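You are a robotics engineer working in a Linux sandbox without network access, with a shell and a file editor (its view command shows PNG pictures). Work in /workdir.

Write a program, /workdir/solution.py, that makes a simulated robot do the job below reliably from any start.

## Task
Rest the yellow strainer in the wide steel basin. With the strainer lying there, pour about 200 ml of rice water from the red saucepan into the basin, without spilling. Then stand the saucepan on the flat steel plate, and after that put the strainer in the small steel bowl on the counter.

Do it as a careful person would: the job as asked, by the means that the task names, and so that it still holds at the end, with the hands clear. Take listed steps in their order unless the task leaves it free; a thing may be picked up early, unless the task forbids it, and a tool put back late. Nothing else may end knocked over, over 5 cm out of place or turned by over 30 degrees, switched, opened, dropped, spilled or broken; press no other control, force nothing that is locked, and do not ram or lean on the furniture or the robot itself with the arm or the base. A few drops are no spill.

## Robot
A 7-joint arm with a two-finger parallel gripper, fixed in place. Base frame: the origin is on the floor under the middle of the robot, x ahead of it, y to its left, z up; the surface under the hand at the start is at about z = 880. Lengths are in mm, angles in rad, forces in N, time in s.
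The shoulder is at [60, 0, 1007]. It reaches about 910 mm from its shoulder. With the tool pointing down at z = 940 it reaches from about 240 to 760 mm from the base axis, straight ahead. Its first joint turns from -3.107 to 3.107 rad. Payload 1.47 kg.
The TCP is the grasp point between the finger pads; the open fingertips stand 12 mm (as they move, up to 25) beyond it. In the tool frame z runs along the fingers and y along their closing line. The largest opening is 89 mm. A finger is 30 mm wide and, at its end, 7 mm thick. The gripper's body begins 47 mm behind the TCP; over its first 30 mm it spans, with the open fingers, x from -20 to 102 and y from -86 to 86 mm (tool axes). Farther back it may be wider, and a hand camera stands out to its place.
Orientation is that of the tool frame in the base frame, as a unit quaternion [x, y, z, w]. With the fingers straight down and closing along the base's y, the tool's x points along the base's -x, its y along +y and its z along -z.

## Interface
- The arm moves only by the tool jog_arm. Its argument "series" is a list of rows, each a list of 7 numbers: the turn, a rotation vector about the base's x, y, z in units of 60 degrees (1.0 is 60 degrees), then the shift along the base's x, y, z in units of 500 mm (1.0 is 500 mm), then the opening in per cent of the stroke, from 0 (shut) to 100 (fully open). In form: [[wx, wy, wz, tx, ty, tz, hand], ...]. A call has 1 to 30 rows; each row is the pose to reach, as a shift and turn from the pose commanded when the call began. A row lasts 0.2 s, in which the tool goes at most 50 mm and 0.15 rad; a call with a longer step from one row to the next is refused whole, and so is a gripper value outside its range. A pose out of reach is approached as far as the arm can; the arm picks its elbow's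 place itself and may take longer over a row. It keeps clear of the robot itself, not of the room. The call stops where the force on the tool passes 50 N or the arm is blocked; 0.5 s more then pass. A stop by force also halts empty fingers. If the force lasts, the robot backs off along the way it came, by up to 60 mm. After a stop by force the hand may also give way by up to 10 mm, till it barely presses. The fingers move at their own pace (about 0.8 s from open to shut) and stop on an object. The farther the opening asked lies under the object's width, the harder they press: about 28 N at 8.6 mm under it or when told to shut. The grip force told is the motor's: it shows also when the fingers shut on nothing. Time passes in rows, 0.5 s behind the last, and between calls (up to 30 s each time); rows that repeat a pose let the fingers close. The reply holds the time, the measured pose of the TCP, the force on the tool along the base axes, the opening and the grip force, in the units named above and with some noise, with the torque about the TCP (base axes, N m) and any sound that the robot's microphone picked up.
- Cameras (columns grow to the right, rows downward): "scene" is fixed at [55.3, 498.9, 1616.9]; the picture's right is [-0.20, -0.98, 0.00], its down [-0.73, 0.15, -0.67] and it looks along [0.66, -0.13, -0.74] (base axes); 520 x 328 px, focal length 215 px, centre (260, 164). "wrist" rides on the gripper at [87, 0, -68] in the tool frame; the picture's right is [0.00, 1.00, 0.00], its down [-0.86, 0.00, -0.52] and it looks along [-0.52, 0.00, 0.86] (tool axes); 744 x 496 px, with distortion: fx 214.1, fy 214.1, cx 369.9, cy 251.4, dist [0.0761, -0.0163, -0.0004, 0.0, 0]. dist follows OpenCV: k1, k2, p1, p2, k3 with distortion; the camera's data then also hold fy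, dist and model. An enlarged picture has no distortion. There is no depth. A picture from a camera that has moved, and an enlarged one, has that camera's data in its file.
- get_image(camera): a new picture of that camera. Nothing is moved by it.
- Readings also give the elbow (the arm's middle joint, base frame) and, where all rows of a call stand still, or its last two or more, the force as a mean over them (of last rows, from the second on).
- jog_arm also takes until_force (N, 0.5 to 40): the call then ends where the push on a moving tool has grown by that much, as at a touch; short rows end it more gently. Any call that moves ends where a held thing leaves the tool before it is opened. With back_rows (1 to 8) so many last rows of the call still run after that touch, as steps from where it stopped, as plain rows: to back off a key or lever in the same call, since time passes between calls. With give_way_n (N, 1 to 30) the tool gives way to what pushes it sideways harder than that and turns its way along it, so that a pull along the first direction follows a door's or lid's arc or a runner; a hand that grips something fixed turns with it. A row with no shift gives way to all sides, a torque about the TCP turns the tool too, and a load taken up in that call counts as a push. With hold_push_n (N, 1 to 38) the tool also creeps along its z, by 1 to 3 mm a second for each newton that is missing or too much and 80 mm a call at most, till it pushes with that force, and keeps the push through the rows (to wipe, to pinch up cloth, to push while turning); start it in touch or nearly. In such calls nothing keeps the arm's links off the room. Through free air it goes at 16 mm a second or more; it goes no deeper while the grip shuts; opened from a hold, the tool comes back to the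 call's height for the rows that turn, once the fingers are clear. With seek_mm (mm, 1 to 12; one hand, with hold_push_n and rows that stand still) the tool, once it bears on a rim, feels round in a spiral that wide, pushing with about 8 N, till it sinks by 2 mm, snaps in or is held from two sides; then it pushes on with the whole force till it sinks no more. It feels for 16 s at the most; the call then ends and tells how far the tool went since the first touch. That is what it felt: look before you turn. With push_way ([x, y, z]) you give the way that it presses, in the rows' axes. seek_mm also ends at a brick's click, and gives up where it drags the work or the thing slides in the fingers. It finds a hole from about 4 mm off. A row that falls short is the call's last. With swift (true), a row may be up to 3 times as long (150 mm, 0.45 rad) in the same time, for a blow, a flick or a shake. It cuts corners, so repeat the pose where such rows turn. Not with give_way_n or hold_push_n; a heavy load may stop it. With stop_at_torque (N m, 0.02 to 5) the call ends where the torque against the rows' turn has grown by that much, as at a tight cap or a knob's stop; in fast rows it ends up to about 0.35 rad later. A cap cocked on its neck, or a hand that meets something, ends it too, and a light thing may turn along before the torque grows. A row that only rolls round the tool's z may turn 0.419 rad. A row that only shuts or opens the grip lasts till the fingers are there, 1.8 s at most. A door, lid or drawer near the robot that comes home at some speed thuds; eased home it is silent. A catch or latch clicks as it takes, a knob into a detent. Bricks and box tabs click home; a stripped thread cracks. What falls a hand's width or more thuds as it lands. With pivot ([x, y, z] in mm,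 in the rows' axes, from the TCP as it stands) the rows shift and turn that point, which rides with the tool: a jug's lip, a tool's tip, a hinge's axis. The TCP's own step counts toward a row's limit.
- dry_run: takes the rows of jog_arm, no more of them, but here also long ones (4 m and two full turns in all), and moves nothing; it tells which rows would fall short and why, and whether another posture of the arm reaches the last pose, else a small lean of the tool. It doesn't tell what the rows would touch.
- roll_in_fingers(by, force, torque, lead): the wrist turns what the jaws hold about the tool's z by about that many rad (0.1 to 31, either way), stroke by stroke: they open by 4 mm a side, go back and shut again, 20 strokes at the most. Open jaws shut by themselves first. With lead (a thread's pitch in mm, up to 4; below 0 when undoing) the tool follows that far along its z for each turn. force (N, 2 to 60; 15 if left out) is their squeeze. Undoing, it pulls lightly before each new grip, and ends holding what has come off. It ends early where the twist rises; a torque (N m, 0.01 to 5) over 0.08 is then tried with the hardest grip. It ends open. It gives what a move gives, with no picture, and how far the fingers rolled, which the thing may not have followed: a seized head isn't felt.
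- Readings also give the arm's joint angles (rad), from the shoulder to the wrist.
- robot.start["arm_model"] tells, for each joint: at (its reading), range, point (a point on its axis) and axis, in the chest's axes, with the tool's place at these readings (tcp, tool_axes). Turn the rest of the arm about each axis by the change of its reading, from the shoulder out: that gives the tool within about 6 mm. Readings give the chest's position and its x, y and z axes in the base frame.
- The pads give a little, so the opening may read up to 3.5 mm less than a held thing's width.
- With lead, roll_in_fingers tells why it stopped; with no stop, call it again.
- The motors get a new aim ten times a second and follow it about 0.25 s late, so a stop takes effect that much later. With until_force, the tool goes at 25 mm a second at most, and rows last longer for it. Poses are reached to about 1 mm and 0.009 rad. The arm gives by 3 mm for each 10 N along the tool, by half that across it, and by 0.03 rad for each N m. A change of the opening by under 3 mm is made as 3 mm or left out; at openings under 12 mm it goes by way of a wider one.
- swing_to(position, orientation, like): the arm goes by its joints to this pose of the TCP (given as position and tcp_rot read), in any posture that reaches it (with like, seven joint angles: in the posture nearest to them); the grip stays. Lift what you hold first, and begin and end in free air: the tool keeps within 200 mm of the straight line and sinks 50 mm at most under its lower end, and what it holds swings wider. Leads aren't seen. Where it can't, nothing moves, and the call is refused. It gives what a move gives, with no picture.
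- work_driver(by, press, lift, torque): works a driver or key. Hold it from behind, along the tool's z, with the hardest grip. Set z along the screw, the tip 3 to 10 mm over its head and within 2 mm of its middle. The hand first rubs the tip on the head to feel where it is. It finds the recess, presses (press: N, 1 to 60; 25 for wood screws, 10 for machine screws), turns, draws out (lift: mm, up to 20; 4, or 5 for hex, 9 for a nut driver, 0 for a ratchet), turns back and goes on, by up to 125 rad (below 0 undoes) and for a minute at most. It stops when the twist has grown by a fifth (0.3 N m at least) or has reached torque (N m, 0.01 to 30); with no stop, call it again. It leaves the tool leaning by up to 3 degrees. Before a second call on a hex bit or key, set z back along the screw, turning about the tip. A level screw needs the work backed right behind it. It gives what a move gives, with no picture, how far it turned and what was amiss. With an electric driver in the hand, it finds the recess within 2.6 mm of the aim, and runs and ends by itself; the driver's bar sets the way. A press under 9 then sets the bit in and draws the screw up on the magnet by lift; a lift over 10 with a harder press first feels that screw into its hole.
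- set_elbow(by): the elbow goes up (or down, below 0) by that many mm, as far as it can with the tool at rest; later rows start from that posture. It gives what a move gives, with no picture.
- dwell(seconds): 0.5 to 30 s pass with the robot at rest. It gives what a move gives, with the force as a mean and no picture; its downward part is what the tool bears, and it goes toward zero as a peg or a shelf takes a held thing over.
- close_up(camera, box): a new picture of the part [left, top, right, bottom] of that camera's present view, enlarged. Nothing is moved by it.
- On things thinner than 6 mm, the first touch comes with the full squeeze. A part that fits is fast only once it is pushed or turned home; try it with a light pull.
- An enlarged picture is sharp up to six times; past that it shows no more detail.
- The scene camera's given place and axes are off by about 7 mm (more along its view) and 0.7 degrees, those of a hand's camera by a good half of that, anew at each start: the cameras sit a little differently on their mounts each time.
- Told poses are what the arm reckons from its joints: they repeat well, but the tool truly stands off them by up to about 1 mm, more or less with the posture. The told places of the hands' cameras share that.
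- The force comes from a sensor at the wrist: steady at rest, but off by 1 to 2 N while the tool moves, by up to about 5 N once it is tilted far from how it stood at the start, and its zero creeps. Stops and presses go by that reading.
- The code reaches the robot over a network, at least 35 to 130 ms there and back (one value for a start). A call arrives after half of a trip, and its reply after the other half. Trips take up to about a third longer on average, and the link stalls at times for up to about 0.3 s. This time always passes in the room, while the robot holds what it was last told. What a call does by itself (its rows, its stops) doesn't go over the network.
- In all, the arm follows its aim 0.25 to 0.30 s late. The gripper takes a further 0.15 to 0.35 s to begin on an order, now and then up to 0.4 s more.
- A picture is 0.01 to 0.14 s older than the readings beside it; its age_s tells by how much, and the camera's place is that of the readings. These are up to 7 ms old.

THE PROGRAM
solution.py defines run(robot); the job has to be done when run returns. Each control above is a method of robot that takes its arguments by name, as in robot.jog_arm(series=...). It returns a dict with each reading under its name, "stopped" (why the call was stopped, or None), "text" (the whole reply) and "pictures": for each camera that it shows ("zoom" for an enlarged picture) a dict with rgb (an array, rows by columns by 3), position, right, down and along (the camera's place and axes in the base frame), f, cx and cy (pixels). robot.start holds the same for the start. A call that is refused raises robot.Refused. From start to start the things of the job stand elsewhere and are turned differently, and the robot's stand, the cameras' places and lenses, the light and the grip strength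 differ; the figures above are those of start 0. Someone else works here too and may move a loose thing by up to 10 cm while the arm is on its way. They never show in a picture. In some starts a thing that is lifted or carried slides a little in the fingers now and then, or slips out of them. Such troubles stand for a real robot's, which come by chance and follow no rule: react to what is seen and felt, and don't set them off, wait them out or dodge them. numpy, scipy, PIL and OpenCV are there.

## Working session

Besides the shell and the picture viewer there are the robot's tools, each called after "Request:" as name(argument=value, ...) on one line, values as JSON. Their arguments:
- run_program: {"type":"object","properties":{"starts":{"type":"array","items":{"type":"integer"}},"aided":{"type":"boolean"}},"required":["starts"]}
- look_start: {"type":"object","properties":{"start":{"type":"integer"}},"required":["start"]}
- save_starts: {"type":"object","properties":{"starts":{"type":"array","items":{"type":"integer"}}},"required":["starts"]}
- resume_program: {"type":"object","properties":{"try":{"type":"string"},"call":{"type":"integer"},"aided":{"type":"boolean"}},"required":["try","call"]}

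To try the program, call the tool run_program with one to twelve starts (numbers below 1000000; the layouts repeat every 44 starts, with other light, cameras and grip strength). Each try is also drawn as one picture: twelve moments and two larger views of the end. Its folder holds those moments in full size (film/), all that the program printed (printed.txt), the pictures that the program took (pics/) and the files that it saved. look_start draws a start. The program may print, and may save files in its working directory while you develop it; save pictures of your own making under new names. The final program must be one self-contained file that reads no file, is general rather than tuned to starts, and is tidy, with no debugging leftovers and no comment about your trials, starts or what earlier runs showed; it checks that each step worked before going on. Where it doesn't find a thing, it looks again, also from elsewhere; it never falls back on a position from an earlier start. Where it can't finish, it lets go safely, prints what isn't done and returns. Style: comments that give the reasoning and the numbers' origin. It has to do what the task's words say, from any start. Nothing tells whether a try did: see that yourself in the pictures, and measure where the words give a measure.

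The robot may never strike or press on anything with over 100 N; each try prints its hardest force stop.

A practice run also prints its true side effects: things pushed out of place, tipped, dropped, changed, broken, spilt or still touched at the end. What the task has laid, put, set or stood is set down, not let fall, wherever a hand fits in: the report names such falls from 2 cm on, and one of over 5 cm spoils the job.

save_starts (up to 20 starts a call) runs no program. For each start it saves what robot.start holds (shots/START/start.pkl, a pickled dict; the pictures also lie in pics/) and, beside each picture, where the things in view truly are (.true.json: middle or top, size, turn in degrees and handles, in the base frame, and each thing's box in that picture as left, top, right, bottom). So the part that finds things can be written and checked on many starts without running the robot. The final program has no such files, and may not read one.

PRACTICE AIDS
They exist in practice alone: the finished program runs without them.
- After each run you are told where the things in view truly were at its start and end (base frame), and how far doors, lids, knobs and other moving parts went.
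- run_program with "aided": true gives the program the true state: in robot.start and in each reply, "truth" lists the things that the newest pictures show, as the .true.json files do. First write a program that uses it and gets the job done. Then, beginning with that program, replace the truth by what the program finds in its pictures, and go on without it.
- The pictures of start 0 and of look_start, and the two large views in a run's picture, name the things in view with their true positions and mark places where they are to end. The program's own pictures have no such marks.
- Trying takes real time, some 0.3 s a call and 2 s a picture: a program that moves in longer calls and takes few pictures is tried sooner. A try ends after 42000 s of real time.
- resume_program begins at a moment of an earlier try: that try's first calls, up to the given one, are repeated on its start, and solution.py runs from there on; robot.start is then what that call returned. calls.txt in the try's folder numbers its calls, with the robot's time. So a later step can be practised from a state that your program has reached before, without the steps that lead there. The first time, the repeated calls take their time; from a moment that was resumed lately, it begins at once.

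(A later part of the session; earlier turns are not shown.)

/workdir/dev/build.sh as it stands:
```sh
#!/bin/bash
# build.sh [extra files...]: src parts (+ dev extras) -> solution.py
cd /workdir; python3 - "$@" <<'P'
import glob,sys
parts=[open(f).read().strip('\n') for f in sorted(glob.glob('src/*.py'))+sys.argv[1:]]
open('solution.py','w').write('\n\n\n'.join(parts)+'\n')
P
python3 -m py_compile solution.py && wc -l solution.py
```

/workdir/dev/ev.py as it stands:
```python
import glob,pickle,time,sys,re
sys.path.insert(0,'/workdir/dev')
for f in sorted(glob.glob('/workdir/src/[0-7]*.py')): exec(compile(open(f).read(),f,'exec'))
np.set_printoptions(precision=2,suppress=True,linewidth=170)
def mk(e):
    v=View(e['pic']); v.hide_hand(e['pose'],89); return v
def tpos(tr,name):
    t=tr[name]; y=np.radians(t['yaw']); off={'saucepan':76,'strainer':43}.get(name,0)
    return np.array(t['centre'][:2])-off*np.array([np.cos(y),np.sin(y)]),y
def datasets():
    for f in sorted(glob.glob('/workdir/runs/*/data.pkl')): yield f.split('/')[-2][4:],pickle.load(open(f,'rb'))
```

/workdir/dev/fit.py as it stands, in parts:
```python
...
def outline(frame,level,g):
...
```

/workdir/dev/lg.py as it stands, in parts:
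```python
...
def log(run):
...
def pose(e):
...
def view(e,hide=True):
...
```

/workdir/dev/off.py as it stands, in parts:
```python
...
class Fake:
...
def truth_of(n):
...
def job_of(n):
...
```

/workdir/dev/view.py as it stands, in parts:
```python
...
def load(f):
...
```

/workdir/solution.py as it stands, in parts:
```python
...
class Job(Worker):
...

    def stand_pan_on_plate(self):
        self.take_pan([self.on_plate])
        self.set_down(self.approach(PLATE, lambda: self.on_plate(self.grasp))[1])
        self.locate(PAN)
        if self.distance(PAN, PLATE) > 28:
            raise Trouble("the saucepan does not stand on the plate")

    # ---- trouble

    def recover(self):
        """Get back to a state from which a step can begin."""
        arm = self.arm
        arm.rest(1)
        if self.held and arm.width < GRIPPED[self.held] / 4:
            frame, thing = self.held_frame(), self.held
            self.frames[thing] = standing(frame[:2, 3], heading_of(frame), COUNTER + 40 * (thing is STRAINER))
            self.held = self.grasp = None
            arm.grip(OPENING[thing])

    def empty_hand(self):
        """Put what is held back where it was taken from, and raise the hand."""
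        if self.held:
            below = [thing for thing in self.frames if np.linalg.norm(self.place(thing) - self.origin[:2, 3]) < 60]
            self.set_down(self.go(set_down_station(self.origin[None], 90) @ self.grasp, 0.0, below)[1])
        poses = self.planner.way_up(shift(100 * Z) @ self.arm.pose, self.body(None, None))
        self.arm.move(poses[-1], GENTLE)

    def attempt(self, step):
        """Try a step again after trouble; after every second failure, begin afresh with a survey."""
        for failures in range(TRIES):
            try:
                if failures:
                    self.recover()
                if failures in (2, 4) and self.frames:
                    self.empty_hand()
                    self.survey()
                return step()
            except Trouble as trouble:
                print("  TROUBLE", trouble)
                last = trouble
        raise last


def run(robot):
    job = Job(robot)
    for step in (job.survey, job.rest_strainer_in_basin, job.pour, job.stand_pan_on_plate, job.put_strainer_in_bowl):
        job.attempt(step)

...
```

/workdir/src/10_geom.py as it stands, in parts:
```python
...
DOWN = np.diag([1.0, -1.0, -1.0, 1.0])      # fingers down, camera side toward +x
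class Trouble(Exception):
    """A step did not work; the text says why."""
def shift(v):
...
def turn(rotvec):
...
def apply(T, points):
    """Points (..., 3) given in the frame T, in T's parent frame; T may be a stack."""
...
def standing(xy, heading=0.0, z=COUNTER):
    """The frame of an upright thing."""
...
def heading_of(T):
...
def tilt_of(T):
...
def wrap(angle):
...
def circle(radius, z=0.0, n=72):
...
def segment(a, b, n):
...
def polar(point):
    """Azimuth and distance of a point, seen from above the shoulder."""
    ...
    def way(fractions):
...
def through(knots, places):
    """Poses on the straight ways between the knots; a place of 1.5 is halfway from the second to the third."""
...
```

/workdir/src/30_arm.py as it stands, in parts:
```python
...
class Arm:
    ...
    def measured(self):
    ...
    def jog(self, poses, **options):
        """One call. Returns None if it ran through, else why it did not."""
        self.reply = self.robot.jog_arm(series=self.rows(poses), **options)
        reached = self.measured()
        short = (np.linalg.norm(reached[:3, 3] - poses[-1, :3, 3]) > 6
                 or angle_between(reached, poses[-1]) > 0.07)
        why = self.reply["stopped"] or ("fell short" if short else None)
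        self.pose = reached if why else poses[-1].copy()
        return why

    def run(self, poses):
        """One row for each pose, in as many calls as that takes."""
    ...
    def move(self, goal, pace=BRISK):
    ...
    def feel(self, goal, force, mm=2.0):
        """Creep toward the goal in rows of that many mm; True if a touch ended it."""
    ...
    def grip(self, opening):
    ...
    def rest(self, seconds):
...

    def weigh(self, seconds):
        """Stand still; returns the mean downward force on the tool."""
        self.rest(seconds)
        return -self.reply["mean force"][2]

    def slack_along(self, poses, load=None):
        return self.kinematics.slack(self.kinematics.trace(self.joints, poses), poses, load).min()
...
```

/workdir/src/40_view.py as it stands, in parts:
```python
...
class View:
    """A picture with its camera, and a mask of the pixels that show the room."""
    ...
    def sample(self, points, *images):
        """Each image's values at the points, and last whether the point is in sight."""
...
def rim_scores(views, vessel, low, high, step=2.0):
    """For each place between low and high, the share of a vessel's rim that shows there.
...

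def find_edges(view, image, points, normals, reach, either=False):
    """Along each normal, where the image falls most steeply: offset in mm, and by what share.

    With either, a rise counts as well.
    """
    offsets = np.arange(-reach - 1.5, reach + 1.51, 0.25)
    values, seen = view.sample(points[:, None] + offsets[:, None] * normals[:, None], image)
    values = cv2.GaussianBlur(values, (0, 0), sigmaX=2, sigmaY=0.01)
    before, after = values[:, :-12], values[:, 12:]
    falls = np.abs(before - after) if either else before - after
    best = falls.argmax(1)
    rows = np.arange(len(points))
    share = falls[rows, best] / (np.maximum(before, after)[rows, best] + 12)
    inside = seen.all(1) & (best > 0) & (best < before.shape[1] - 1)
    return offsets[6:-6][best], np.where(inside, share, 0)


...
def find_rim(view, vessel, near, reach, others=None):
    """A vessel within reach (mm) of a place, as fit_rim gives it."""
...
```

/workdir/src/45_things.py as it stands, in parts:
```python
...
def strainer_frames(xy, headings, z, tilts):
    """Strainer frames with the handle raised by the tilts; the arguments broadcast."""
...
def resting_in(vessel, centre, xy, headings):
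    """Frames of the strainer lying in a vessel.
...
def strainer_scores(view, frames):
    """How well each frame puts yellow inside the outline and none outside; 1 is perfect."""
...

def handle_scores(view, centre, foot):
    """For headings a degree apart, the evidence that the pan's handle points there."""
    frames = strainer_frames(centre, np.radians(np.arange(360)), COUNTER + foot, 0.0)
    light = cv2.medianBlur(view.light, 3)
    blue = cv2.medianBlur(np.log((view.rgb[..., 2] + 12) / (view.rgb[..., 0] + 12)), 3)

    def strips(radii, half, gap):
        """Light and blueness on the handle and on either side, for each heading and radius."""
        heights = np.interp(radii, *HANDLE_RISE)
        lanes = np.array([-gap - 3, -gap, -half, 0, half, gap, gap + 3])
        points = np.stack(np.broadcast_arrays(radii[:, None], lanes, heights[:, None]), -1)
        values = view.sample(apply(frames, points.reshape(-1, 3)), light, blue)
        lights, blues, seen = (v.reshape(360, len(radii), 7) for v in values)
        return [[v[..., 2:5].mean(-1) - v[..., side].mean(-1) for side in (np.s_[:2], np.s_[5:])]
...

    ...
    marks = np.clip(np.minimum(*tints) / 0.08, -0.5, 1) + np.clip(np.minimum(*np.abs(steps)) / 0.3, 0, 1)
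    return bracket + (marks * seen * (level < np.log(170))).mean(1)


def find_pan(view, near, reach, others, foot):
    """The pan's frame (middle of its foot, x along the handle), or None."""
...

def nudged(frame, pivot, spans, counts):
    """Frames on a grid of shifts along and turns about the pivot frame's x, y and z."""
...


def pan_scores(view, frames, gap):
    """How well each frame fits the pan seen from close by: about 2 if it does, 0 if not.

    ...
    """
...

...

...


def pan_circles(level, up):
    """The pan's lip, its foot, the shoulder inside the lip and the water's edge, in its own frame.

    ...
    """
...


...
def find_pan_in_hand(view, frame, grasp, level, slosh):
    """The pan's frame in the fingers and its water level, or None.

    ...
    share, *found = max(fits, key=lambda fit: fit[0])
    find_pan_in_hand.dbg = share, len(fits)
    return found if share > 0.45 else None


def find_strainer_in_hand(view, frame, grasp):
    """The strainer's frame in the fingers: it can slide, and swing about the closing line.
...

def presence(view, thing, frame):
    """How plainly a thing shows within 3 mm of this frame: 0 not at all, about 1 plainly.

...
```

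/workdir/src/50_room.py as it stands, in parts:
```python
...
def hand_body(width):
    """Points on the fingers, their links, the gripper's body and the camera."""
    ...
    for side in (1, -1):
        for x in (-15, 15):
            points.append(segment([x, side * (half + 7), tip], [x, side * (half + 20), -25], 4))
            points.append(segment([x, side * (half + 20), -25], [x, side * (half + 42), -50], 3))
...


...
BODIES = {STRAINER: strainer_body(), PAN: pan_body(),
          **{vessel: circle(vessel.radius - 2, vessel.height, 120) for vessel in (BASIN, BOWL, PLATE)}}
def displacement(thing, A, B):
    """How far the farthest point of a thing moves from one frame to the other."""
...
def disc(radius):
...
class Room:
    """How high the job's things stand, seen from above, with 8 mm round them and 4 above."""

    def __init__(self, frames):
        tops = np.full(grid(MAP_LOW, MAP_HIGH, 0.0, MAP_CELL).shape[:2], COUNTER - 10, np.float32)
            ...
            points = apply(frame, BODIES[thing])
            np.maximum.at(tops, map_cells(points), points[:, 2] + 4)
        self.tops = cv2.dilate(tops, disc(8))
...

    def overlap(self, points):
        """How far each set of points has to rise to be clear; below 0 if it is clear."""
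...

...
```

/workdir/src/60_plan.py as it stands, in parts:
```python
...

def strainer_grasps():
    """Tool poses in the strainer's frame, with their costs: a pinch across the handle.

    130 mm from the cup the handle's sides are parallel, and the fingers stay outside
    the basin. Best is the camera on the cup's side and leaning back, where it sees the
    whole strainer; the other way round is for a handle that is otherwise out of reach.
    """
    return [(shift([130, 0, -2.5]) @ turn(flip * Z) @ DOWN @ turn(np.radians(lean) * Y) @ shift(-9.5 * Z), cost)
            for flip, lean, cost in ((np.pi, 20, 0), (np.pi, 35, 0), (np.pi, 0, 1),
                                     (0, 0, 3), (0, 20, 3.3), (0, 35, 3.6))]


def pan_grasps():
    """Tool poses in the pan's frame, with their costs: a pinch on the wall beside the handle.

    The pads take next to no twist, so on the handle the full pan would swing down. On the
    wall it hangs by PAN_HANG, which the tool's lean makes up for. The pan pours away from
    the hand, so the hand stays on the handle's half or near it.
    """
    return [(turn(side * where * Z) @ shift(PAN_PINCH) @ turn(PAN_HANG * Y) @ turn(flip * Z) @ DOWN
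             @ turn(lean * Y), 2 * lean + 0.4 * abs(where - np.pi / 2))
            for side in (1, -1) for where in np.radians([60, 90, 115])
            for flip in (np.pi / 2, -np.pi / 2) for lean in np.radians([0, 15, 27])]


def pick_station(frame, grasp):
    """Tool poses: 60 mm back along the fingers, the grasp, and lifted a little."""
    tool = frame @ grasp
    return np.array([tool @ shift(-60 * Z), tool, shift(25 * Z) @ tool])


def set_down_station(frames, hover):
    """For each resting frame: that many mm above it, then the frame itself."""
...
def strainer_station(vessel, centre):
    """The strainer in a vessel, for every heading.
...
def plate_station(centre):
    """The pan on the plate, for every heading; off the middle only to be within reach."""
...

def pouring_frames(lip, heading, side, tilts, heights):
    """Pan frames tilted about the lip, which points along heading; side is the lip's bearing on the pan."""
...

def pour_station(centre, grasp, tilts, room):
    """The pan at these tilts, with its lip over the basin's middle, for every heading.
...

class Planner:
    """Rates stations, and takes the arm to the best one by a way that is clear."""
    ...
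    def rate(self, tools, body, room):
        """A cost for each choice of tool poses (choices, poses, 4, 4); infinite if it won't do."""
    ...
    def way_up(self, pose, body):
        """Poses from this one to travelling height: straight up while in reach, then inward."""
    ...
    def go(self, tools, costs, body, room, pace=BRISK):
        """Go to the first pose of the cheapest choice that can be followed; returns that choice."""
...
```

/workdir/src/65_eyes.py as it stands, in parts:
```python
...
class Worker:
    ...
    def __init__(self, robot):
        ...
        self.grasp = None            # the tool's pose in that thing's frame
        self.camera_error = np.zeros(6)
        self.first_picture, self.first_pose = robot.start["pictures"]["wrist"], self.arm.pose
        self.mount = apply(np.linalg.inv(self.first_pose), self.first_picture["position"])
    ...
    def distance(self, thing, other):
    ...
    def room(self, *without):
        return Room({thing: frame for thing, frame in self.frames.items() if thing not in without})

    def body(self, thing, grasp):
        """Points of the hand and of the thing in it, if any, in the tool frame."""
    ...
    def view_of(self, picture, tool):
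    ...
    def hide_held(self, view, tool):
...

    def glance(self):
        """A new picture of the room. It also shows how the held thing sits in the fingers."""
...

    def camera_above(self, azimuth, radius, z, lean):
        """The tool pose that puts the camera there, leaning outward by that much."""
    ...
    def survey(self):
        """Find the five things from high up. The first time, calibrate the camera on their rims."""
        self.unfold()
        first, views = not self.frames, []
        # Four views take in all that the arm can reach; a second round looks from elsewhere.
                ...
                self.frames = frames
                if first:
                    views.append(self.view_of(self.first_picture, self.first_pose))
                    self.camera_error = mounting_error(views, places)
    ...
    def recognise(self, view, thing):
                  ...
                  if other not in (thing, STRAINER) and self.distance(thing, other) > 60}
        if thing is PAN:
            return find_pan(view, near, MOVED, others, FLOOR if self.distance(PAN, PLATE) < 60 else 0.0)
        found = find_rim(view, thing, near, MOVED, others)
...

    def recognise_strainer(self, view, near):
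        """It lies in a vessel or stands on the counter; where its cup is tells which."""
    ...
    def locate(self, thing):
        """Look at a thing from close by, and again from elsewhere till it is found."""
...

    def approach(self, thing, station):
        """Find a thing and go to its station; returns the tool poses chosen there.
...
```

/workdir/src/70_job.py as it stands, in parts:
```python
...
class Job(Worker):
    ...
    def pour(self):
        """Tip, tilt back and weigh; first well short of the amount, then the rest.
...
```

```bash
cd /workdir && cp -r src /workdir/dev/src_old && cat > src/00_head.py <<'E'
"""Rest the strainer in the basin, pour 200 ml of rice water through it, and put pan and strainer away.

The hand camera finds the vessels by their rims and the strainer by its yellow outline. Each
thing is looked at from close by before the hand goes to it, and once more on arrival. The
strainer is held by its handle and the saucepan by its wall, where the camera sees both how
the pan hangs in the fingers and how high the water stands; that level measures the pour.

Lengths are in mm, angles in rad, forces in N. Poses and frames are 4 x 4 matrices in the base frame.
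"""
from collections import namedtuple
from itertools import chain

import cv2
import numpy as np
from scipy.optimize import least_squares
from scipy.spatial.transform import Rotation

# ---------------------------------------------------------------- the robot, from its description

COUNTER = 880.0
SHOULDER = np.array([60.0, 0.0, 1007.0])
STROKE = 89.0
ROW = 0.2                        # seconds
STRETCHED = 0.40                 # the elbow joint's reading with the arm straight
ARM_RADIUS = 65.0                # the thickest link, with a margin
HAND_POINTS = np.array([[0, 0, 25], [102, 0, -47], [102, 0, -90], [0, 86, -55], [0, -86, -55], [-40, 0, -60],
                        [-45, 0, -150], [45, 0, -150], [0, 50, -150], [0, -50, -150]], float)
MAP_LOW, MAP_HIGH, MAP_CELL = (-200, -900), (1100, 1000), 4.0        # all of the counter within reach
TRAVEL = COUNTER + 130           # clears the strainer's handle as it sticks out of the basin
# The longest step of a row, in mm and rad: just within the limits; calm enough for water; lifting off.
BRISK, GENTLE, CREEP = (48.0, 0.14), (28.0, 0.09), (8.0, 0.05)

# ---------------------------------------------------------------- the things, measured in pictures

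Vessel = namedtuple("Vessel", "name radius height")                  # of the rim
BASIN = Vessel("steel basin", 101.7, 78.5)
BOWL = Vessel("steel bowl", 68.5, 53.0)
PLATE = Vessel("steel plate", 106.5, 19.0)
PAN = Vessel("saucepan", 80.5, 75.0)
STRAINER = Vessel("strainer", 41.0, 40.0)
FLOOR = 4.0                      # a vessel's floor over its foot

CUP_FOOT, HANDLE_THICKNESS = 28.0, 5.0                               # the strainer's
STRAINER_TIP, LOOP_TIP = 152.0, 66.0                                 # its two ends, from the cup's middle
HANDLE_HALF_WIDTH = [58, 80, 125, 138], [12.4, 11.8, 13.1, 12.9]     # along its handle
STRAINER_PIECES = [((-62, 5), (-38, 11)),                            # loop, neck and handle,
                   ((35, 21), (58, 12)),                             # as (place, half width)
                   ((58, 12), (145, 13), (152, 7))]

HANDLE_RISE = [85, 130, 175, 232], [67, 76, 82, 83]                  # the pan's handle: radius, height
PAN_OUTSIDE = [0, 68, 75], [71, 75, 80.5]                            # its wall: height, radius
PAN_LIP, PAN_SHOULDER, PAN_FOOT = (80.5, 74.5), (74.8, 72.7), (72.6, 4.8)    # circles: radius, height
PAN_BORE = 71.0                  # its inner radius where the water stands
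ML_PER_MM = np.pi * PAN_BORE ** 2 / 1000

# ---------------------------------------------------------------- the handling

WANTED = 200.0                   # ml
MOVED = 125.0                    # someone may move a thing by 100 mm, and its place is a little uncertain
TRIES = 5
GRIPPED = {STRAINER: 25.0, PAN: 5.2}         # the opening on the handle, and on the curved wall
OPENING = {STRAINER: 48.0, PAN: 33.0}        # 11 mm to spare on either side of the handle, or of the lip
PAN_PINCH = 72.0, 46.0           # radius, height: so deep that the flared lip rests on top of the pad
PAN_HANG = np.radians(4)         # how far the full pan sags in the pads
# Level; the tilt for gauging, far from overflowing; then enough to leave only a third of the water.
TILTS = np.radians([0, 14, 22, 30, 38, 46])
E
python3 - <<'E'
import re
def sub(f,*pairs):
    s=open(f).read()
    for a,b in pairs:
        assert s.count(a)==1,(f,a,s.count(a)); s=s.replace(a,b)
    open(f,'w').write(s)
def cut(f,a,b,new):
    s=open(f).read(); i=s.index(a); j=s.index(b,i) if b else len(s); open(f,'w').write(s[:i]+new+s[j:])
open('/workdir/dev/ed.py','w').write('''def sub(f,*pairs):
    s=open(f).read()
    for a,b in pairs:
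        assert s.count(a)==1,(f,a,s.count(a)); s=s.replace(a,b)
    open(f,'w').write(s)
def cut(f,a,b,new):
    s=open(f).read(); i=s.index(a); j=s.index(b,i) if b else len(s); open(f,'w').write(s[:i]+new+s[j:])
''')
sub('src/40_view.py',('''def find_edges(view, image, points, normals, reach, either=False):
    """Along each normal, where the image falls most steeply: offset in mm, and by what share.

    With either, a rise counts as well.
    """''','''def find_edges(view, image, points, normals, reach):
    """Along each normal, where the image falls most over 3 mm: the offset in mm, and by what share."""'''),
("falls = np.abs(before - after) if either else before - after","falls = before - after"))

f='src/45_things.py'
cut(f,'def handle_scores','    frames = strainer_frames(centre, np.radians','''def find_handle(view, centre, foot):
    """The heading of the handle of the pan that stands there, or None unless one stands out."""
''')
cut(f,'    return bracket + (marks','def nudged','''    scores = bracket + (marks * seen * (level < np.log(170))).mean(1)
    best = scores.argmax()
    away = np.abs(wrap(np.radians(np.arange(360) - best))) > 0.3
    return np.radians(best) if scores[best] > max(0.6, 1.4 * scores[away].max()) else None


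''')
cut(f,'def pan_scores','def pan_circles','')
cut(f,'def presence',None,'''def is_at(view, thing, frame):
    """Whether the strainer or a steel vessel shows within 3 mm of this frame.

    None if too little of a vessel's place is in sight to tell.
    """
    frames = nudged(frame, np.eye(4), [(-3, 3)] * 2 + [(0, 0)] * 4, [5, 5, 1, 1, 1, 1])
    if thing is STRAINER:
        return strainer_scores(view, frames).max() > 0.45
    normals = circle(1.0, n=120)
    inside, seen = view.sample(apply(frames, (thing.radius - 2) * normals + thing.height * Z), view.light)
    outside, seen_too = view.sample(apply(frames, (thing.radius + 2) * normals + thing.height * Z), view.light)
    seen &= seen_too
    if seen.sum(1).min() < 12:
        return None
    return ((np.tanh((inside - outside) / 0.3) * seen).sum(1) / seen.sum(1)).max() > 0.45
''')
sub(f,("    find_pan_in_hand.dbg = share, len(fits)\n",""))
E
cat > dev/a8.py <<'E'
exec(open('/workdir/dev/off.py').read()); exec(open('/workdir/dev/lg.py').read().split("from view import tile")[1].split("if __name__")[0])
D=pickle.load(open('dev/pan.pkl','rb'))
for k,d in enumerate(D):
    if d['G'] is not None: continue
    e=d['e']; v=view(e); F=e['job']['frames']['saucepan']; G=D[k+1]['G']; o=[]
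    for off in (0,6,12,25,60,90):
        x=[]
        for a in ((0,) if off==0 else (0,1.6,3.1,4.7)):
            B=shift([off*np.cos(a),off*np.sin(a),0])@F; r=find_pan_in_hand(v,B,G,36,0.01)
            x.append('-' if r is None else f'{displacement(PAN,B,r[0]):.0f}')
        o.append(f'{off}:'+','.join(x))
    print(d['run'],*o)
E=[]
for n in range(32):
    tr=truth_of(n); v=View(Fake(n).start['pictures']['scene']); o=[]
    for th in (BASIN,BOWL,PLATE):
        p=tpos(tr,th.name)[0]; pl,sc=rim_scores([v],th,p-MOVED,p+MOVED); o.append(round(np.linalg.norm(pl.reshape(-1,2)[sc.argmax()]-p)))
    E.append(o)
print(np.array(E).T)
E
python3 dev/a8.py
```

```text
018_start0 0:5 6:19,12,9,21 12:35,30,21,- 25:-,-,-,- 60:-,-,-,- 90:-,-,-,-
018_start2 0:3 6:15,18,9,14 12:27,-,17,31 25:-,-,-,- 60:-,-,-,- 90:-,-,-,-
018_start3 0:2 6:22,9,16,6 12:41,-,35,- 25:81,-,-,- 60:-,-,-,- 90:-,-,-,-
019_start1 0:2 6:14,11,16,12 12:12,24,32,21 25:-,-,-,- 60:-,-,-,- 90:-,-,-,-
019_start4 0:4 6:11,16,7,9 12:15,31,12,21 25:-,63,-,49 60:-,-,-,- 90:-,-,-,-
019_start6 0:3 6:19,8,14,8 12:36,-,29,16 25:-,-,-,- 60:-,-,-,- 90:-,-,-,-
019_start7 0:3 6:11,15,7,19 12:19,33,-,35 25:-,66,-,- 60:-,-,-,- 90:-,-,-,-
022_start0 0:5 6:19,12,9,21 12:35,31,22,- 25:-,-,-,- 60:-,-,-,- 90:-,-,-,-
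022_start1 0:2 6:15,11,16,12 12:21,25,-,28 25:-,-,-,- 60:-,-,-,- 90:-,-,-,-
022_start6 0:2 6:20,5,17,7 12:38,-,36,- 25:-,-,73,- 60:-,-,-,- 90:-,-,-,-
022_start7 0:3 6:16,15,15,15 12:33,32,-,29 25:-,-,-,- 60:-,-,-,- 90:-,-,-,-
[[11  3 13 31  9  7 27 17 21  5  3 18  7 11  1  9  3  7  6 16 10 21  4  8 10 16  9 10 17  7 20 12]
 [14  5 12 25 13 14 33 20 24 13  4 17  6  9  5 18  5  7 19 11 10 27  5  9 10 17 14  7 21  5 26 25]
 [ 3  9 10 20  8 25 24  9 21 13 10 29  3  8  9  7  1  7 23 26  7 22  7  1 16 16 21 13 13 15 15 13]]
```

```bash
cd /workdir && python3 - <<'E'
exec(open('dev/ed.py').read())
sub('src/30_arm.py',
('''        self.reply = self.robot.jog_arm(series=self.rows(poses), **options)
''','''        try:
            self.reply = self.robot.jog_arm(series=self.rows(poses), **options)
        except self.robot.Refused as refusal:
            raise Trouble(f"a move was refused ({refusal})")
'''),
('''        short = (np.linalg''','''        # The full pan bends the arm by about half of these limits.
        short = (np.linalg'''),
('''    def weigh(self, seconds):
        """Stand still; returns the mean downward force on the tool."""
        self.rest(seconds)
        return -self.reply["mean force"][2]

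''',''))
sub('src/50_room.py',
('''        for x in (-15, 15):
            points.append(segment([x, side * (half + 7), tip]''','''        points.append(segment([-5, side * (half + 7), tip], [5, side * (half + 7), tip], 2))
        for x in (-15, 15):
            points.append(segment([x, side * (half + 7), tip]'''),
('''seen from above, with 8 mm round them and 4 above."""''','''seen from above, with a margin round them and half of it above."""'''),
('def __init__(self, frames):','def __init__(self, frames, margin):'),('points[:, 2] + 4)','points[:, 2] + margin / 2)'),('disc(8)','disc(margin)'))

f='src/60_plan.py'
cut(f,'def strainer_grasps','def pick_station','''def strainer_grasps():
    """Tool poses in the strainer's frame, with their costs: a pinch across the handle.

    130 mm from the cup the handle's sides are parallel; the other places are for when a
    rim is in the fingers' way. Best is the camera on the cup's side and leaning back, where
    it sees the whole strainer; the other way round is for a handle otherwise out of reach.
    """
    return [(shift([along, 0, -HANDLE_THICKNESS / 2]) @ turn(flip * Z) @ DOWN @ turn(np.radians(lean) * Y)
             @ shift(-9.5 * Z), cost + extra)
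            for along, extra in ((130, 0), (141, 2), (100, 4))
            for flip, lean, cost in ((np.pi, 20, 0), (np.pi, 35, 0), (np.pi, 0, 1),
                                     (0, 0, 3), (0, 20, 3.3), (0, 35, 3.6))]


def pan_grasps():
    """Tool poses in the pan's frame, with their costs: a pinch on the wall beside the handle.

    The pads take next to no twist, so on the handle the full pan would swing down. On the
    wall it hangs by PAN_HANG, which the tool's tilt makes up for. The pan pours away from
    the hand, so the hand stays on the handle's half or near it. A lean along the wall adds
    reach, but leaves only a corner of the pad under the lip.
    """
    radius, height = PAN_PINCH
    return [(turn(side * where * Z) @ shift([radius, 0, height]) @ turn(PAN_HANG * Y) @ turn(flip * Z) @ DOWN
             @ turn(lean * Y), 6 * lean + 0.4 * abs(where - np.pi / 2))
            for side in (1, -1) for where in np.radians([60, 90, 115])
            for flip in (np.pi / 2, -np.pi / 2) for lean in np.radians([0, 14, 27])]


''')
cut(f,'def pour_station','class Planner','''def pour_station(cup, grasp, room):
    """The pan at each of the TILTS over the strainer's cup, for every heading.

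    A slow stream clings to the pan's wall and lands up to 40 mm behind the lip, so the lip
    goes 20 mm beyond the cup's middle. The pan comes in high, is gauged well clear of the
    basin, and pours from as low as it can go, since water that falls far splashes out.
    """
    side = np.arctan2(-grasp[1, 3], -grasp[0, 3])
    inward = (SHOULDER[:2] - cup) / polar(cup)[1]
    choices, costs = [], []
    for off in (0, 20):                                  # off the middle only to be within reach
        for ahead, heading in zip(circle(20, n=24), np.arange(24) * np.pi / 12):
            frames = pouring_frames(cup + ahead[:2] + off * inward, heading, side)
            heights = room.overlap(apply(frames, BODIES[PAN])) + np.r_[30, 16, np.full(len(TILTS) - 2, 3)]
            frames[:, 2, 3] += heights
            choices.append(frames)
            costs.append(off / 10 + max(0, heights[-2] - COUNTER - BASIN.height - 45) / 5)
    return np.array(choices), np.array(costs)


def tilt_leaving(level):
    """The tilt that leaves the water at this level, if reached at 2 degrees a second and held for 2 s.

    The line is measured: the water stands some 8 mm higher over the lip than geometry alone gives.
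    """
    return np.radians(34.5 + (30 - level) / 1.15)


''')
cut(f,'def pouring_frames','def pour_station','''def pouring_frames(lip, heading, side):
    """Pan frames tilted about the lip, which points along heading; side is the lip's bearing on the pan."""
    return np.array([standing(lip, heading, 0.0) @ turn(tilt * Y) @ shift([-PAN.radius, 0, -PAN.height])
                     @ turn(-side * Z) for tilt in TILTS])


''')

f='src/65_eyes.py'
sub(f,
('''        self.camera_error = np.zeros(6)
''','''        self.released = None         # the thing that was last set down
        self.level = PAN.height / 2  # of the water in the pan, as last gauged
        self.margin = 8.0            # kept round the things
        self.first_places = {}       # where the vessels stood at the start
        self.camera_error = np.zeros(6)
'''),
('if thing not in without})','if thing not in without}, self.margin)'),
('''                if first:
                    views.append''','''                if not self.first_places:
                    self.first_places = places
                    views.append'''),
('first, views = not self.frames, []','self.released, views = None, []'),
)
cut(f,'    def glance','    def camera_above','''    def picture(self):
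        """A new view from the hand, and the tool's pose for it."""
        if self.held and self.arm.width < GRIPPED[self.held] / 4:
            raise Trouble(f"the {self.held.name} slipped out")
        tool = self.arm.measured()
        return self.view_of(self.robot.get_image(camera="wrist")["pictures"]["wrist"], tool), tool

    def follow_pan(self, view, tool, slosh):
        """Note how the pan hangs in the fingers; returns its water level, or None if it isn't made out."""
        found = find_pan_in_hand(view, tool @ np.linalg.inv(self.grasp), self.grasp, self.level, slosh)
        if found:
            self.grasp = np.linalg.inv(found[0]) @ tool
        return found and found[1]

    def glance(self):
        """A new picture of the room. It also shows how the held thing sits in the fingers."""
        view, tool = self.picture()
        if self.held is PAN:
            self.follow_pan(view, tool, slosh=0.15)
        elif self.held is STRAINER:
            believed = tool @ np.linalg.inv(self.grasp)
            seen = find_strainer_in_hand(view, believed, self.grasp)
            if seen is not None and displacement(STRAINER, believed, seen) > 10:     # the fit's own error
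                self.grasp = np.linalg.inv(seen) @ tool
        return self.hide_held(view, tool)

''')
cut(f,'        if thing is PAN:\n            return find_pan(','    def recognise_strainer','''        foot = FLOOR if thing is PAN and self.distance(PAN, PLATE) < 60 else 0.0
        found = find_rim(view, thing._replace(height=thing.height + foot), near, MOVED, others)
        if not found:
            return None
        heading = heading_of(self.frames[thing])
        if thing is PAN and not (self.released is PAN and np.linalg.norm(found[0] - near) < 12):
            heading = find_handle(view, found[0], foot)
        return None if heading is None else standing(found[0], heading, COUNTER + foot)

''')
cut(f,'    def approach',None,'''    def moved_from_afar(self, vessel):
        """How far the fixed camera sees a vessel from its place; its first picture tells its error."""
        misses = []
        for reply, place in ((self.robot.start, self.first_places[vessel]),
                             (self.robot.get_image(camera="scene"), self.place(vessel))):
            spots, scores = rim_scores([View(reply["pictures"]["scene"])], vessel, place - MOVED, place + MOVED)
            misses.append(spots.reshape(-1, 2)[scores.argmax()] - place)
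        return np.linalg.norm(misses[1] - misses[0])

    def still_there(self, thing):
        view, frame = self.glance(), self.frames[thing]
        if thing is PAN:
            found = find_pan_in_hand(view, frame, shift([PAN_PINCH[0], 0, PAN_PINCH[1]]), self.level, 0.05)
            return found and displacement(PAN, frame, found[0]) < 12
        shows = is_at(view, thing, frame)
        return self.moved_from_afar(thing) < 15 if shows is None else shows

    def approach(self, thing, station, content=None):
        """Find a thing, or its content and so both, and go to its station; returns the tool poses there.

        A last glance tells whether the thing was moved meanwhile, or the load has slid.
        """
        doubted = None
        self.locate(content or thing)
        for _ in range(TRIES):
            tools, grasp = self.go(*station()), self.grasp
            # Found in the same place by a second look, it is only hard to see from the station.
            confirmed = doubted is not None and displacement(thing, doubted, self.frames[thing]) < 6
            if not self.still_there(thing) and not confirmed:
                doubted = self.frames[thing]
                self.locate(content or thing)
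            elif not self.held:
                return tools
            elif displacement(self.held, np.linalg.inv(grasp), np.linalg.inv(self.grasp)) < 10:
                return tools @ np.linalg.inv(grasp) @ self.grasp
        raise Trouble(f"things won't keep still by the {thing.name}")
''')
E
cat > src/70_job.py <<'E'
# ---------------------------------------------------------------- the job

class Job(Worker):
    """The steps. Each can be begun again after trouble, and checks its own result."""

    def __init__(self, robot):
        super().__init__(robot)
        self.origin = None           # where the held thing stood
        self.pan_side = np.zeros(2)  # the direction from the basin to where the pan will be held
        self.full = None             # the water's level before the first drop
        self.regripped = False

    # ---- taking and setting down

    def rate_grasps(self, thing, grasps, stations):
        """Pick poses and their costs, counting the best way to serve each later station."""
        picks = np.array([pick_station(self.frames[thing], grasp) for grasp, _ in grasps])
        costs = self.planner.rate(picks, hand_body(OPENING[thing]), self.room(thing))
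        for i, (grasp, cost) in enumerate(grasps):
            costs[i] += cost
            for station in stations:
                if np.isfinite(costs[i]):
                    tools, extra, without = station(grasp)
                    rated = self.planner.rate(tools, self.body(thing, grasp), self.room(thing, *without))
                    costs[i] += (rated + extra).min()
        return picks, costs, [thing]

    def take(self, thing, grasps, stations):
        """Grasp a thing in a way that suits the later stations, and lift it."""
        if self.held is thing:
            return
        arm = self.arm
        arm.grip(OPENING[thing])
        hover, tool, lifted = self.approach(thing, lambda: self.rate_grasps(thing, grasps, stations))
        if not arm.feel(tool, 6, mm=5):
            arm.grip(0)
            arm.rest(0.5)
            if abs(arm.width - GRIPPED[thing]) < 3.5:    # the pads give by that much
                self.origin = self.frames.pop(thing)
                self.held, self.grasp = thing, np.linalg.inv(self.origin) @ tool
                arm.move(lifted, CREEP)
                self.glance()
                return
            arm.grip(OPENING[thing])
        arm.move(hover, GENTLE)
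        raise Trouble(f"the fingers missed the {thing.name}")

    def set_down(self, tool):
        """Lower what is held till it bears, and let go.

        The last stretch goes slowly; it is as long as the thing's height in the hand is uncertain.
        """
        arm, (force, leeway) = self.arm, (4.0, 11) if self.held is PAN else (1.5, 22)
        if arm.feel(shift(leeway * Z) @ tool, force + 1.5, mm=5):
            if self.held is STRAINER:
                self.allow_for_droop()
            arm.move(shift(20 * Z) @ arm.pose, GENTLE)
            raise Trouble(f"the {self.held.name} met something on the way down")
        arm.feel(shift(-leeway * Z) @ tool, force, mm=1.5)
        self.release()

    def allow_for_droop(self):
        """The strainer met the floor early, so it has swung down that far, unseen behind the fingers."""
        frames = nudged(self.held_frame(), shift(self.grasp[0, 3] * X),
                        [(0, 0)] * 4 + [(0, -0.9), (0, 0)], [1, 1, 1, 1, 46, 1])
        lowest = apply(frames, BODIES[STRAINER])[..., 2].min(1)
        self.grasp = np.linalg.inv(frames[np.abs(lowest - COUNTER - FLOOR).argmin()]) @ self.arm.pose

    def held_frame(self):
        return self.arm.pose @ np.linalg.inv(self.grasp)

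    def release(self):
        arm = self.arm
        self.frames[self.held] = self.held_frame()
        arm.grip(OPENING[self.held])
        arm.rest(0.5)
        self.released, self.held, self.grasp = self.held, None, None
        arm.move(arm.pose @ shift(-60 * Z), GENTLE)

    def put_back(self):
        """Set what is held down where it was taken from."""
        if self.held:
            below = [thing for thing in self.frames if np.linalg.norm(self.place(thing) - self.origin[:2, 3]) < 60]
            self.go(set_down_station(self.origin[None], 90 if below else 40) @ self.grasp, 0.0, below)
            self.glance()
            self.set_down(self.origin @ self.grasp)

    # ---- the strainer

    def strainer_lies_in(self, vessel):
        return (STRAINER in self.frames and self.distance(STRAINER, vessel) < vessel.radius - 35
                and self.frames[STRAINER][2, 3] < COUNTER + vessel.height + 12)

    def lay_strainer(self, vessel, shun=np.zeros(2)):
        """Move the strainer into a vessel, its handle turned away from the direction shun."""
        def station(grasp):
            frames = strainer_station(vessel, self.place(vessel))
            costs = 3 * np.maximum(0, 0.5 + frames[:, 0, :2, 0] @ shun)
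            if vessel is BASIN:                          # it has to be taken from there again
                picks = frames[:, 1:] @ pick_station(np.eye(4), grasps[0][0])
                costs += np.minimum(2, self.planner.rate(picks, hand_body(OPENING[STRAINER]), self.room(STRAINER)))
            return frames @ grasp, costs, [vessel]

        grasps = strainer_grasps()
        self.take(STRAINER, grasps, [station])
        self.set_down(self.approach(vessel, lambda: station(self.grasp))[1])
        self.locate(STRAINER)
        if not self.strainer_lies_in(vessel):
            raise Trouble(f"the strainer does not lie in the {vessel.name}")

    def rest_strainer_in_basin(self):
        """The strainer's handle has to point away from where the pan will come from."""
        if self.held is None:
            self.locate(PAN)
            stations = [lambda grasp: self.pouring(grasp, BASIN), self.on_plate]
            grasps = pan_grasps()
            grasp = grasps[self.rate_grasps(PAN, grasps, stations)[1].argmin()][0]
            tools, costs, without = self.pouring(grasp, BASIN)
            costs = costs + self.planner.rate(tools, self.body(PAN, grasp), self.room(PAN, *without))
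            side = tools[costs.argmin(), 0, :2, 3] - self.place(BASIN)
            self.pan_side = side / np.linalg.norm(side)
        self.lay_strainer(BASIN, self.pan_side)

    def put_strainer_in_bowl(self):
        self.lay_strainer(BOWL)

    # ---- the pan

    def pouring(self, grasp, into=STRAINER):
        frames, costs = pour_station(self.place(into), grasp, self.room(PAN))
        return frames @ grasp, costs, [BASIN]

    def on_plate(self, grasp):
        frames, costs = plate_station(self.place(PLATE))
        return frames @ grasp, costs, [PLATE]

    def ready_to_pour(self):
        """The pouring station, unless the pan has to be put down first."""
        if not self.strainer_lies_in(BASIN):
            self.put_back()
            raise Trouble("the strainer no longer lies in the basin")
        if self.grasp[2, 3] > PAN_PINCH[1] + 13 and not self.regripped:      # the lip is between the pads
            self.regripped = True
            self.put_back()
            raise Trouble("the saucepan slid toward the fingertips")
        return self.pouring(self.grasp)

    def gauge(self):
        """Let the water calm down and read its level; returns how many ml have left the pan."""
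        for _ in range(3):
            self.arm.rest(2)
            level = self.follow_pan(*self.picture(), slosh=0.01)
            if level:
                self.level, self.full = level, self.full or level
                return (self.full - level) * ML_PER_MM
        raise Trouble("the water in the saucepan is not to be seen")

    def tilt(self, frames, begin, end, rate, hold=0):
        """Take the pan along its frames from one tilt to another, in degrees a second, after a hold in s."""
        rows = max(1, int(np.ceil(np.degrees(abs(end - begin)) / rate / ROW)))
        angles = np.r_[np.full(round(hold / ROW), begin), np.linspace(begin, end, rows + 1)[1:]]
        self.arm.run(through(frames, np.interp(angles, TILTS, np.arange(len(TILTS)))) @ self.grasp)

    def tip(self, frames, last):
        """From the gauging tilt briskly to just before the water runs, slowly to the last tilt, and back."""
        arm, upright = self.arm, frames[1] @ self.grasp
        if displacement(PAN, self.held_frame(), frames[1]) > 8:
            arm.move(upright, CREEP)
        first = max(TILTS[1], min(last, tilt_leaving(self.level)) - np.radians(5))
        try:
            self.tilt(frames, TILTS[1], first, 8)
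            self.tilt(frames, first, last, 2)
            self.tilt(frames, last, TILTS[1], 10, hold=1.6)      # a call's own end makes up the 2 s
        except Trouble:
            arm.move(upright, GENTLE)                            # or the water would run on
            raise

    def pour(self):
        """Tip for the whole amount, gauge, and tip again if more than a tenth is missing."""
        if not self.strainer_lies_in(BASIN):
            self.rest_strainer_in_basin()
        self.take(PAN, pan_grasps(), [self.pouring, self.on_plate])
        frames = self.approach(BASIN, self.ready_to_pour, STRAINER) @ np.linalg.inv(self.grasp)
        self.tilt(frames, 0, TILTS[1], 8)
        poured = self.gauge()
        for _ in range(3):
            if poured > 0.9 * WANTED:
                break
            sag = tilt_of(self.arm.measured() @ np.linalg.inv(self.grasp)) - tilt_of(self.held_frame())
            self.last_tilt = tilt_leaving(self.full - WANTED / ML_PER_MM) - sag
            self.tip(frames, min(self.last_tilt, TILTS[-1]))
            poured = self.gauge()
        self.arm.move(frames[0] @ self.grasp, CREEP)
        if poured < 0.85 * WANTED:
            raise Trouble(f"only {poured:.0f} ml are poured")

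    def stand_pan_on_plate(self):
        self.take(PAN, pan_grasps(), [self.on_plate])
        self.set_down(self.approach(PLATE, lambda: self.on_plate(self.grasp))[1])
        self.locate(PAN)
        if self.distance(PAN, PLATE) > 28:               # then its foot would be on the plate's rim
            raise Trouble("the saucepan does not stand on the plate")
E
python3 - <<'E'
exec(open('/workdir/dev/lg.py').read().split("if __name__")[0])
L=log('022_start6')
G=L[64]['job']['grasp']
for i in (61,63,66,67,70,73,74,77,80): print(i,round(np.degrees(tilt_of(pose(L[i])@np.linalg.inv(G))),2))
L=log('022_start7')
G=L[69]['job']['grasp']
for i in (66,68,71,72,75,78,79,82,85): print(i,round(np.degrees(tilt_of(pose(L[i])@np.linalg.inv(G))),2))
E
```

```text
61 0.14
63 13.87
66 23.48
67 32.73
70 13.79
73 28.45
74 36.6
77 14.06
80 0.35
66 0.22
68 13.67
71 23.85
72 32.86
75 13.81
78 28.73
79 36.85
82 13.91
85 0.15
```

```bash
cd /workdir && python3 - <<'E'
exec(open('dev/ed.py').read())
f='src/70_job.py'
cut(f,'        poured = self.gauge()\n        for _','        self.arm.move(frames[0]','''        poured = self.gauge()
        last = aim = tilt_leaving(self.full - WANTED / ML_PER_MM)
        for _ in range(3):
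            if poured > 0.9 * WANTED:
                break
            self.tip(frames, min(last, TILTS[-1]))
            poured = self.gauge()
            # A tip ends while the water still runs, so even the same tilt again gives a degree's worth.
            last += aim - tilt_leaving(self.level) - np.radians(1)
''')
open(f,'a').write('''
    # ---- trouble

    def recover(self):
        """Note whether the load was lost, and get the empty hand out from among the things."""
        arm = self.arm
        arm.rest(1)
        if self.held and arm.width < GRIPPED[self.held] / 4:
            frame = self.held_frame()
            height = STRAINER.height if self.held is STRAINER else 0
            self.frames[self.held] = standing(frame[:2, 3], heading_of(frame), COUNTER + height)
            self.released = self.held = self.grasp = None
        if not self.held:
            arm.grip(max(arm.opening, OPENING[PAN]))
            arm.move(self.planner.way_up(arm.pose, self.body(None, None))[1], GENTLE)

    def attempt(self, step):
        """Try a step again after trouble: with half the margins, and every second time from a new survey."""
        for failures in range(TRIES):
            self.margin = MARGIN / 2 if failures else MARGIN
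            try:
                if failures:
                    self.recover()
                if failures in (2, 4) and self.frames:
                    self.put_back()
                    self.recover()
                    self.survey()
                return step()
            except Trouble as trouble:
                last = trouble
        raise last

    def let_go(self):
        """Put the load back, or else lower it till it bears; then take the hand away."""
        def lower():
            if self.held:
                self.arm.feel(shift((COUNTER - self.arm.pose[2, 3]) * Z) @ self.arm.pose, 6, mm=4)
                self.release()

        for action in (self.recover, self.put_back, lower, self.recover):
            try:
                action()
            except Trouble as trouble:
                print(f"While letting go, {trouble}.")


def run(robot):
    job = Job(robot)
    steps = {"find the things": job.survey,
             "rest the strainer in the basin": job.rest_strainer_in_basin,
             "pour the rice water": job.pour,
             "stand the saucepan on the plate": job.stand_pan_on_plate,
             "put the strainer in the bowl": job.put_strainer_in_bowl}
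    for i, step in enumerate(steps.values()):
        try:
            job.attempt(step)
        except Trouble as trouble:
            job.let_go()
            print(f"Stopped because {trouble}. Not done: {'; '.join(list(steps)[i:])}.")
            return
''')
sub('src/65_eyes.py',("        self.margin = 8.0            # kept round the things\n","        self.margin = MARGIN\n"))
sub('src/00_head.py',("TRIES = 5\n","MARGIN = 8.0                     # kept round the things: four times the error of a close look\nTRIES = 5\n"))
E
cat > dev/t10.py <<'E'
exec(open('/workdir/dev/off.py').read())
for n in (range(32) if len(sys.argv)<2 else map(int,sys.argv[1].split(','))):
    j=job_of(n); t0=time.time()
    if j is None: print(n,'missing'); continue
    PG=pan_grasps(); st=[lambda g:j.pouring(g,BASIN),j.on_plate]
    c=j.rate_grasps(PAN,PG,st)[1]; g=PG[c.argmin()][0]; t1=time.time()-t0
    tools,costs,w=j.pouring(g,BASIN); costs=costs+j.planner.rate(tools,j.body(PAN,g),j.room(PAN,*w)); side=tools[costs.argmin(),0,:2,3]-j.place(BASIN); side/=np.linalg.norm(side)
    SG=strainer_grasps()
    def station(g,vessel=BASIN,shun=side):
        fr=strainer_station(vessel,j.place(vessel)); cs=3*np.maximum(0,.5+fr[:,0,:2,0]@shun)
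        if vessel is BASIN: cs+=np.minimum(2,j.planner.rate(fr[:,1:]@pick_station(np.eye(4),SG[0][0]),hand_body(48),j.room(STRAINER)))
        return fr@g,cs,[vessel]
    t0=time.time(); cs=j.rate_grasps(STRAINER,SG,[station])[1]; sg=SG[cs.argmin()][0]; t2=time.time()-t0
    tl,cc,w=station(sg); k=(cc+j.planner.rate(tl,j.body(STRAINER,sg),j.room(STRAINER,BASIN))).argmin(); h=k*np.pi/12
    j.frames[STRAINER]=resting_in(BASIN,j.place(BASIN),j.place(BASIN)+12*np.array([np.cos(h),np.sin(h)]),np.array(h))[0]
    c2=j.rate_grasps(PAN,PG,[j.pouring,j.on_plate])[1]; i=c2.argmin(); g=PG[i][0]
    tools,costs,w=j.pouring(g); costs=costs+j.planner.rate(tools,j.body(PAN,g),j.room(PAN,*w)); k2=costs.argmin()
    lip=[round(apply(t@np.linalg.inv(g),circle(80.5,75))[:,2].min()) for t in tools[k2]]
    tl,cc,w=j.on_plate(g); k3=(cc+j.planner.rate(tl,j.body(PAN,g),j.room(PAN,*w))).argmin(); j.frames[PAN]=tl[k3,1]@np.linalg.inv(g)
    c3=j.rate_grasps(STRAINER,SG,[lambda g:station(g,BOWL,np.zeros(2))])[1]
    print(n,f'str {cs.argmin()} {cs.min():.1f} | pan lean{i%3} {c.min():.1f}>{c2.min():.1f} off{k2//24} handle{np.degrees(wrap(h-k2*np.pi/12)):.0f}',lip[3:],f'plate off{k3//24} | str {c3.argmin()} {c3.min():.1f} | {t1:.1f}s {t2:.1f}s')
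E
dev/build.sh && python3 dev/t10.py
```

```text
1615 solution.pyTraceback (most recent call last):
  File "/workdir/dev/t10.py", line 6, in <module>
    c=j.rate_grasps(PAN,PG,st)[1]; g=PG[c.argmin()][0]; t1=time.time()-t0
      ~~~~~~~~~~~~~^^^^^^^^^^^
  File "/workdir/src/70_job.py", line 18, in rate_grasps
    costs = self.planner.rate(picks, hand_body(OPENING[thing]), self.room(thing))
  File "/workdir/src/60_plan.py", line 114, in rate
    costs[clear] += np.where(slack > LEAST_SLACK, strain, np.inf)
                                     ^^^^^^^^^^^
NameError: name 'LEAST_SLACK' is not defined
```

```bash
cd /workdir && sed -i 's/^ARM_RADIUS = 65.0 .*/&\nLEAST_SLACK = 0.05               # to a joint'"'"'s limit, as the arm'"'"'s model is a few mm off/' src/00_head.py && dev/build.sh && python3 -m pyflakes solution.py; python3 dev/t10.py
```

```text
1616 solution.py
0 str 0 1.3 | pan lean0 1.2>1.7 off0 handle0 [996, 988, 974] plate off0 | str 0 3.1 | 2.1s 0.4s
1 str 0 2.6 | pan lean0 4.2>4.6 off0 handle30 [1000, 993, 981] plate off1 | str 1 2.4 | 2.3s 0.3s
2 str 4 6.1 | pan lean0 2.1>2.7 off0 handle-30 [1000, 993, 981] plate off0 | str 1 3.3 | 2.7s 0.2s
3 str 4 6.3 | pan lean0 0.3>0.9 off0 handle-60 [1005, 999, 987] plate off0 | str 1 4.2 | 2.6s 0.2s
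4 str 0 1.4 | pan lean2 8.7>9.3 off0 handle60 [1003, 997, 985] plate off1 | str 1 3.8 | 2.3s 0.3s
5 str 1 13.1 | pan lean0 inf>inf off0 handle135 [1014, 1009, 1001] plate off0 | str 1 3.6 | 1.8s 0.3s
6 str 4 6.8 | pan lean0 0.1>0.6 off0 handle-15 [1000, 987, 981] plate off0 | str 0 4.5 | 1.9s 0.1s
7 str 2 4.4 | pan lean0 1.1>1.5 off0 handle0 [1000, 987, 974] plate off0 | str 1 3.6 | 1.3s 0.2s
8 str 4 7.0 | pan lean0 2.5>2.9 off0 handle0 [999, 989, 979] plate off0 | str 1 3.9 | 2.2s 0.1s
9 str 2 2.7 | pan lean0 0.2>0.8 off0 handle0 [1000, 987, 974] plate off0 | str 0 4.1 | 2.2s 0.3s
10 str 0 1.5 | pan lean0 2.1>2.4 off0 handle0 [999, 989, 976] plate off0 | str 1 3.2 | 3.0s 0.3s
11 str 0 2.2 | pan lean0 1.5>2.0 off0 handle-15 [1000, 987, 981] plate off0 | str 1 3.7 | 1.3s 0.3s
12 str 0 1.9 | pan lean0 3.2>3.6 off0 handle-75 [1005, 999, 987] plate off0 | str 0 4.4 | 2.9s 0.3s
13 str 0 1.3 | pan lean0 2.2>2.7 off0 handle0 [1000, 988, 974] plate off0 | str 0 3.5 | 1.8s 0.3s
14 str 0 1.4 | pan lean0 1.6>2.1 off0 handle45 [1005, 993, 987] plate off0 | str 0 3.6 | 2.4s 0.3s
15 str 0 1.3 | pan lean0 3.1>3.7 off0 handle0 [995, 987, 974] plate off0 | str 0 3.5 | 1.3s 0.3s
16 str 0 1.3 | pan lean0 1.2>1.7 off0 handle15 [1000, 987, 981] plate off0 | str 0 3.4 | 2.6s 0.3s
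17 str 4 6.1 | pan lean0 0.3>0.8 off0 handle0 [1000, 987, 974] plate off0 | str 1 4.5 | 2.6s 0.2s
18 str 0 1.4 | pan lean0 1.3>1.7 off0 handle0 [1000, 988, 974] plate off0 | str 1 3.6 | 1.7s 0.3s
19 str 0 1.8 | pan lean0 1.3>1.9 off0 handle0 [995, 987, 974] plate off0 | str 0 2.8 | 2.6s 0.3s
20 str 0 1.5 | pan lean0 4.8>5.3 off0 handle15 [1000, 987, 981] plate off1 | str 0 2.5 | 2.4s 0.3s
21 str 0 1.3 | pan lean0 2.2>2.6 off0 handle-15 [1000, 987, 981] plate off0 | str 0 3.5 | 2.3s 0.3s
22 str 3 5.8 | pan lean0 2.2>3.4 off0 handle45 [1003, 997, 985] plate off0 | str 0 4.8 | 1.9s 0.2s
23 str 4 6.3 | pan lean0 1.9>2.4 off0 handle0 [1000, 987, 974] plate off0 | str 1 3.3 | 1.2s 0.1s
24 str 4 6.1 | pan lean0 3.1>3.7 off0 handle-45 [1005, 994, 981] plate off0 | str 1 2.5 | 1.8s 0.2s
25 str 0 1.4 | pan lean0 2.7>3.2 off0 handle0 [999, 985, 979] plate off0 | str 0 4.4 | 1.8s 0.2s
26 str 0 1.8 | pan lean0 1.0>1.5 off0 handle0 [999, 985, 979] plate off0 | str 1 3.6 | 2.3s 0.3s
27 str 0 2.0 | pan lean2 10.8>11.3 off0 handle-60 [1005, 999, 987] plate off1 | str 0 4.6 | 1.7s 0.4s
28 str 0 1.3 | pan lean0 0.4>0.9 off0 handle0 [1000, 987, 974] plate off0 | str 0 4.0 | 2.7s 0.2s
29 str 0 1.4 | pan lean0 1.0>1.5 off0 handle0 [995, 987, 974] plate off0 | str 0 3.5 | 1.4s 0.4s
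30 str 2 3.3 | pan lean0 0.9>1.5 off0 handle0 [1000, 987, 981] plate off0 | str 0 4.7 | 2.5s 0.2s
31 str 0 1.9 | pan lean0 1.7>2.5 off0 handle75 [1005, 999, 988] plate off0 | str 0 5.0 | 1.7s 0.4s
python3.13: No module named pyflakes
```

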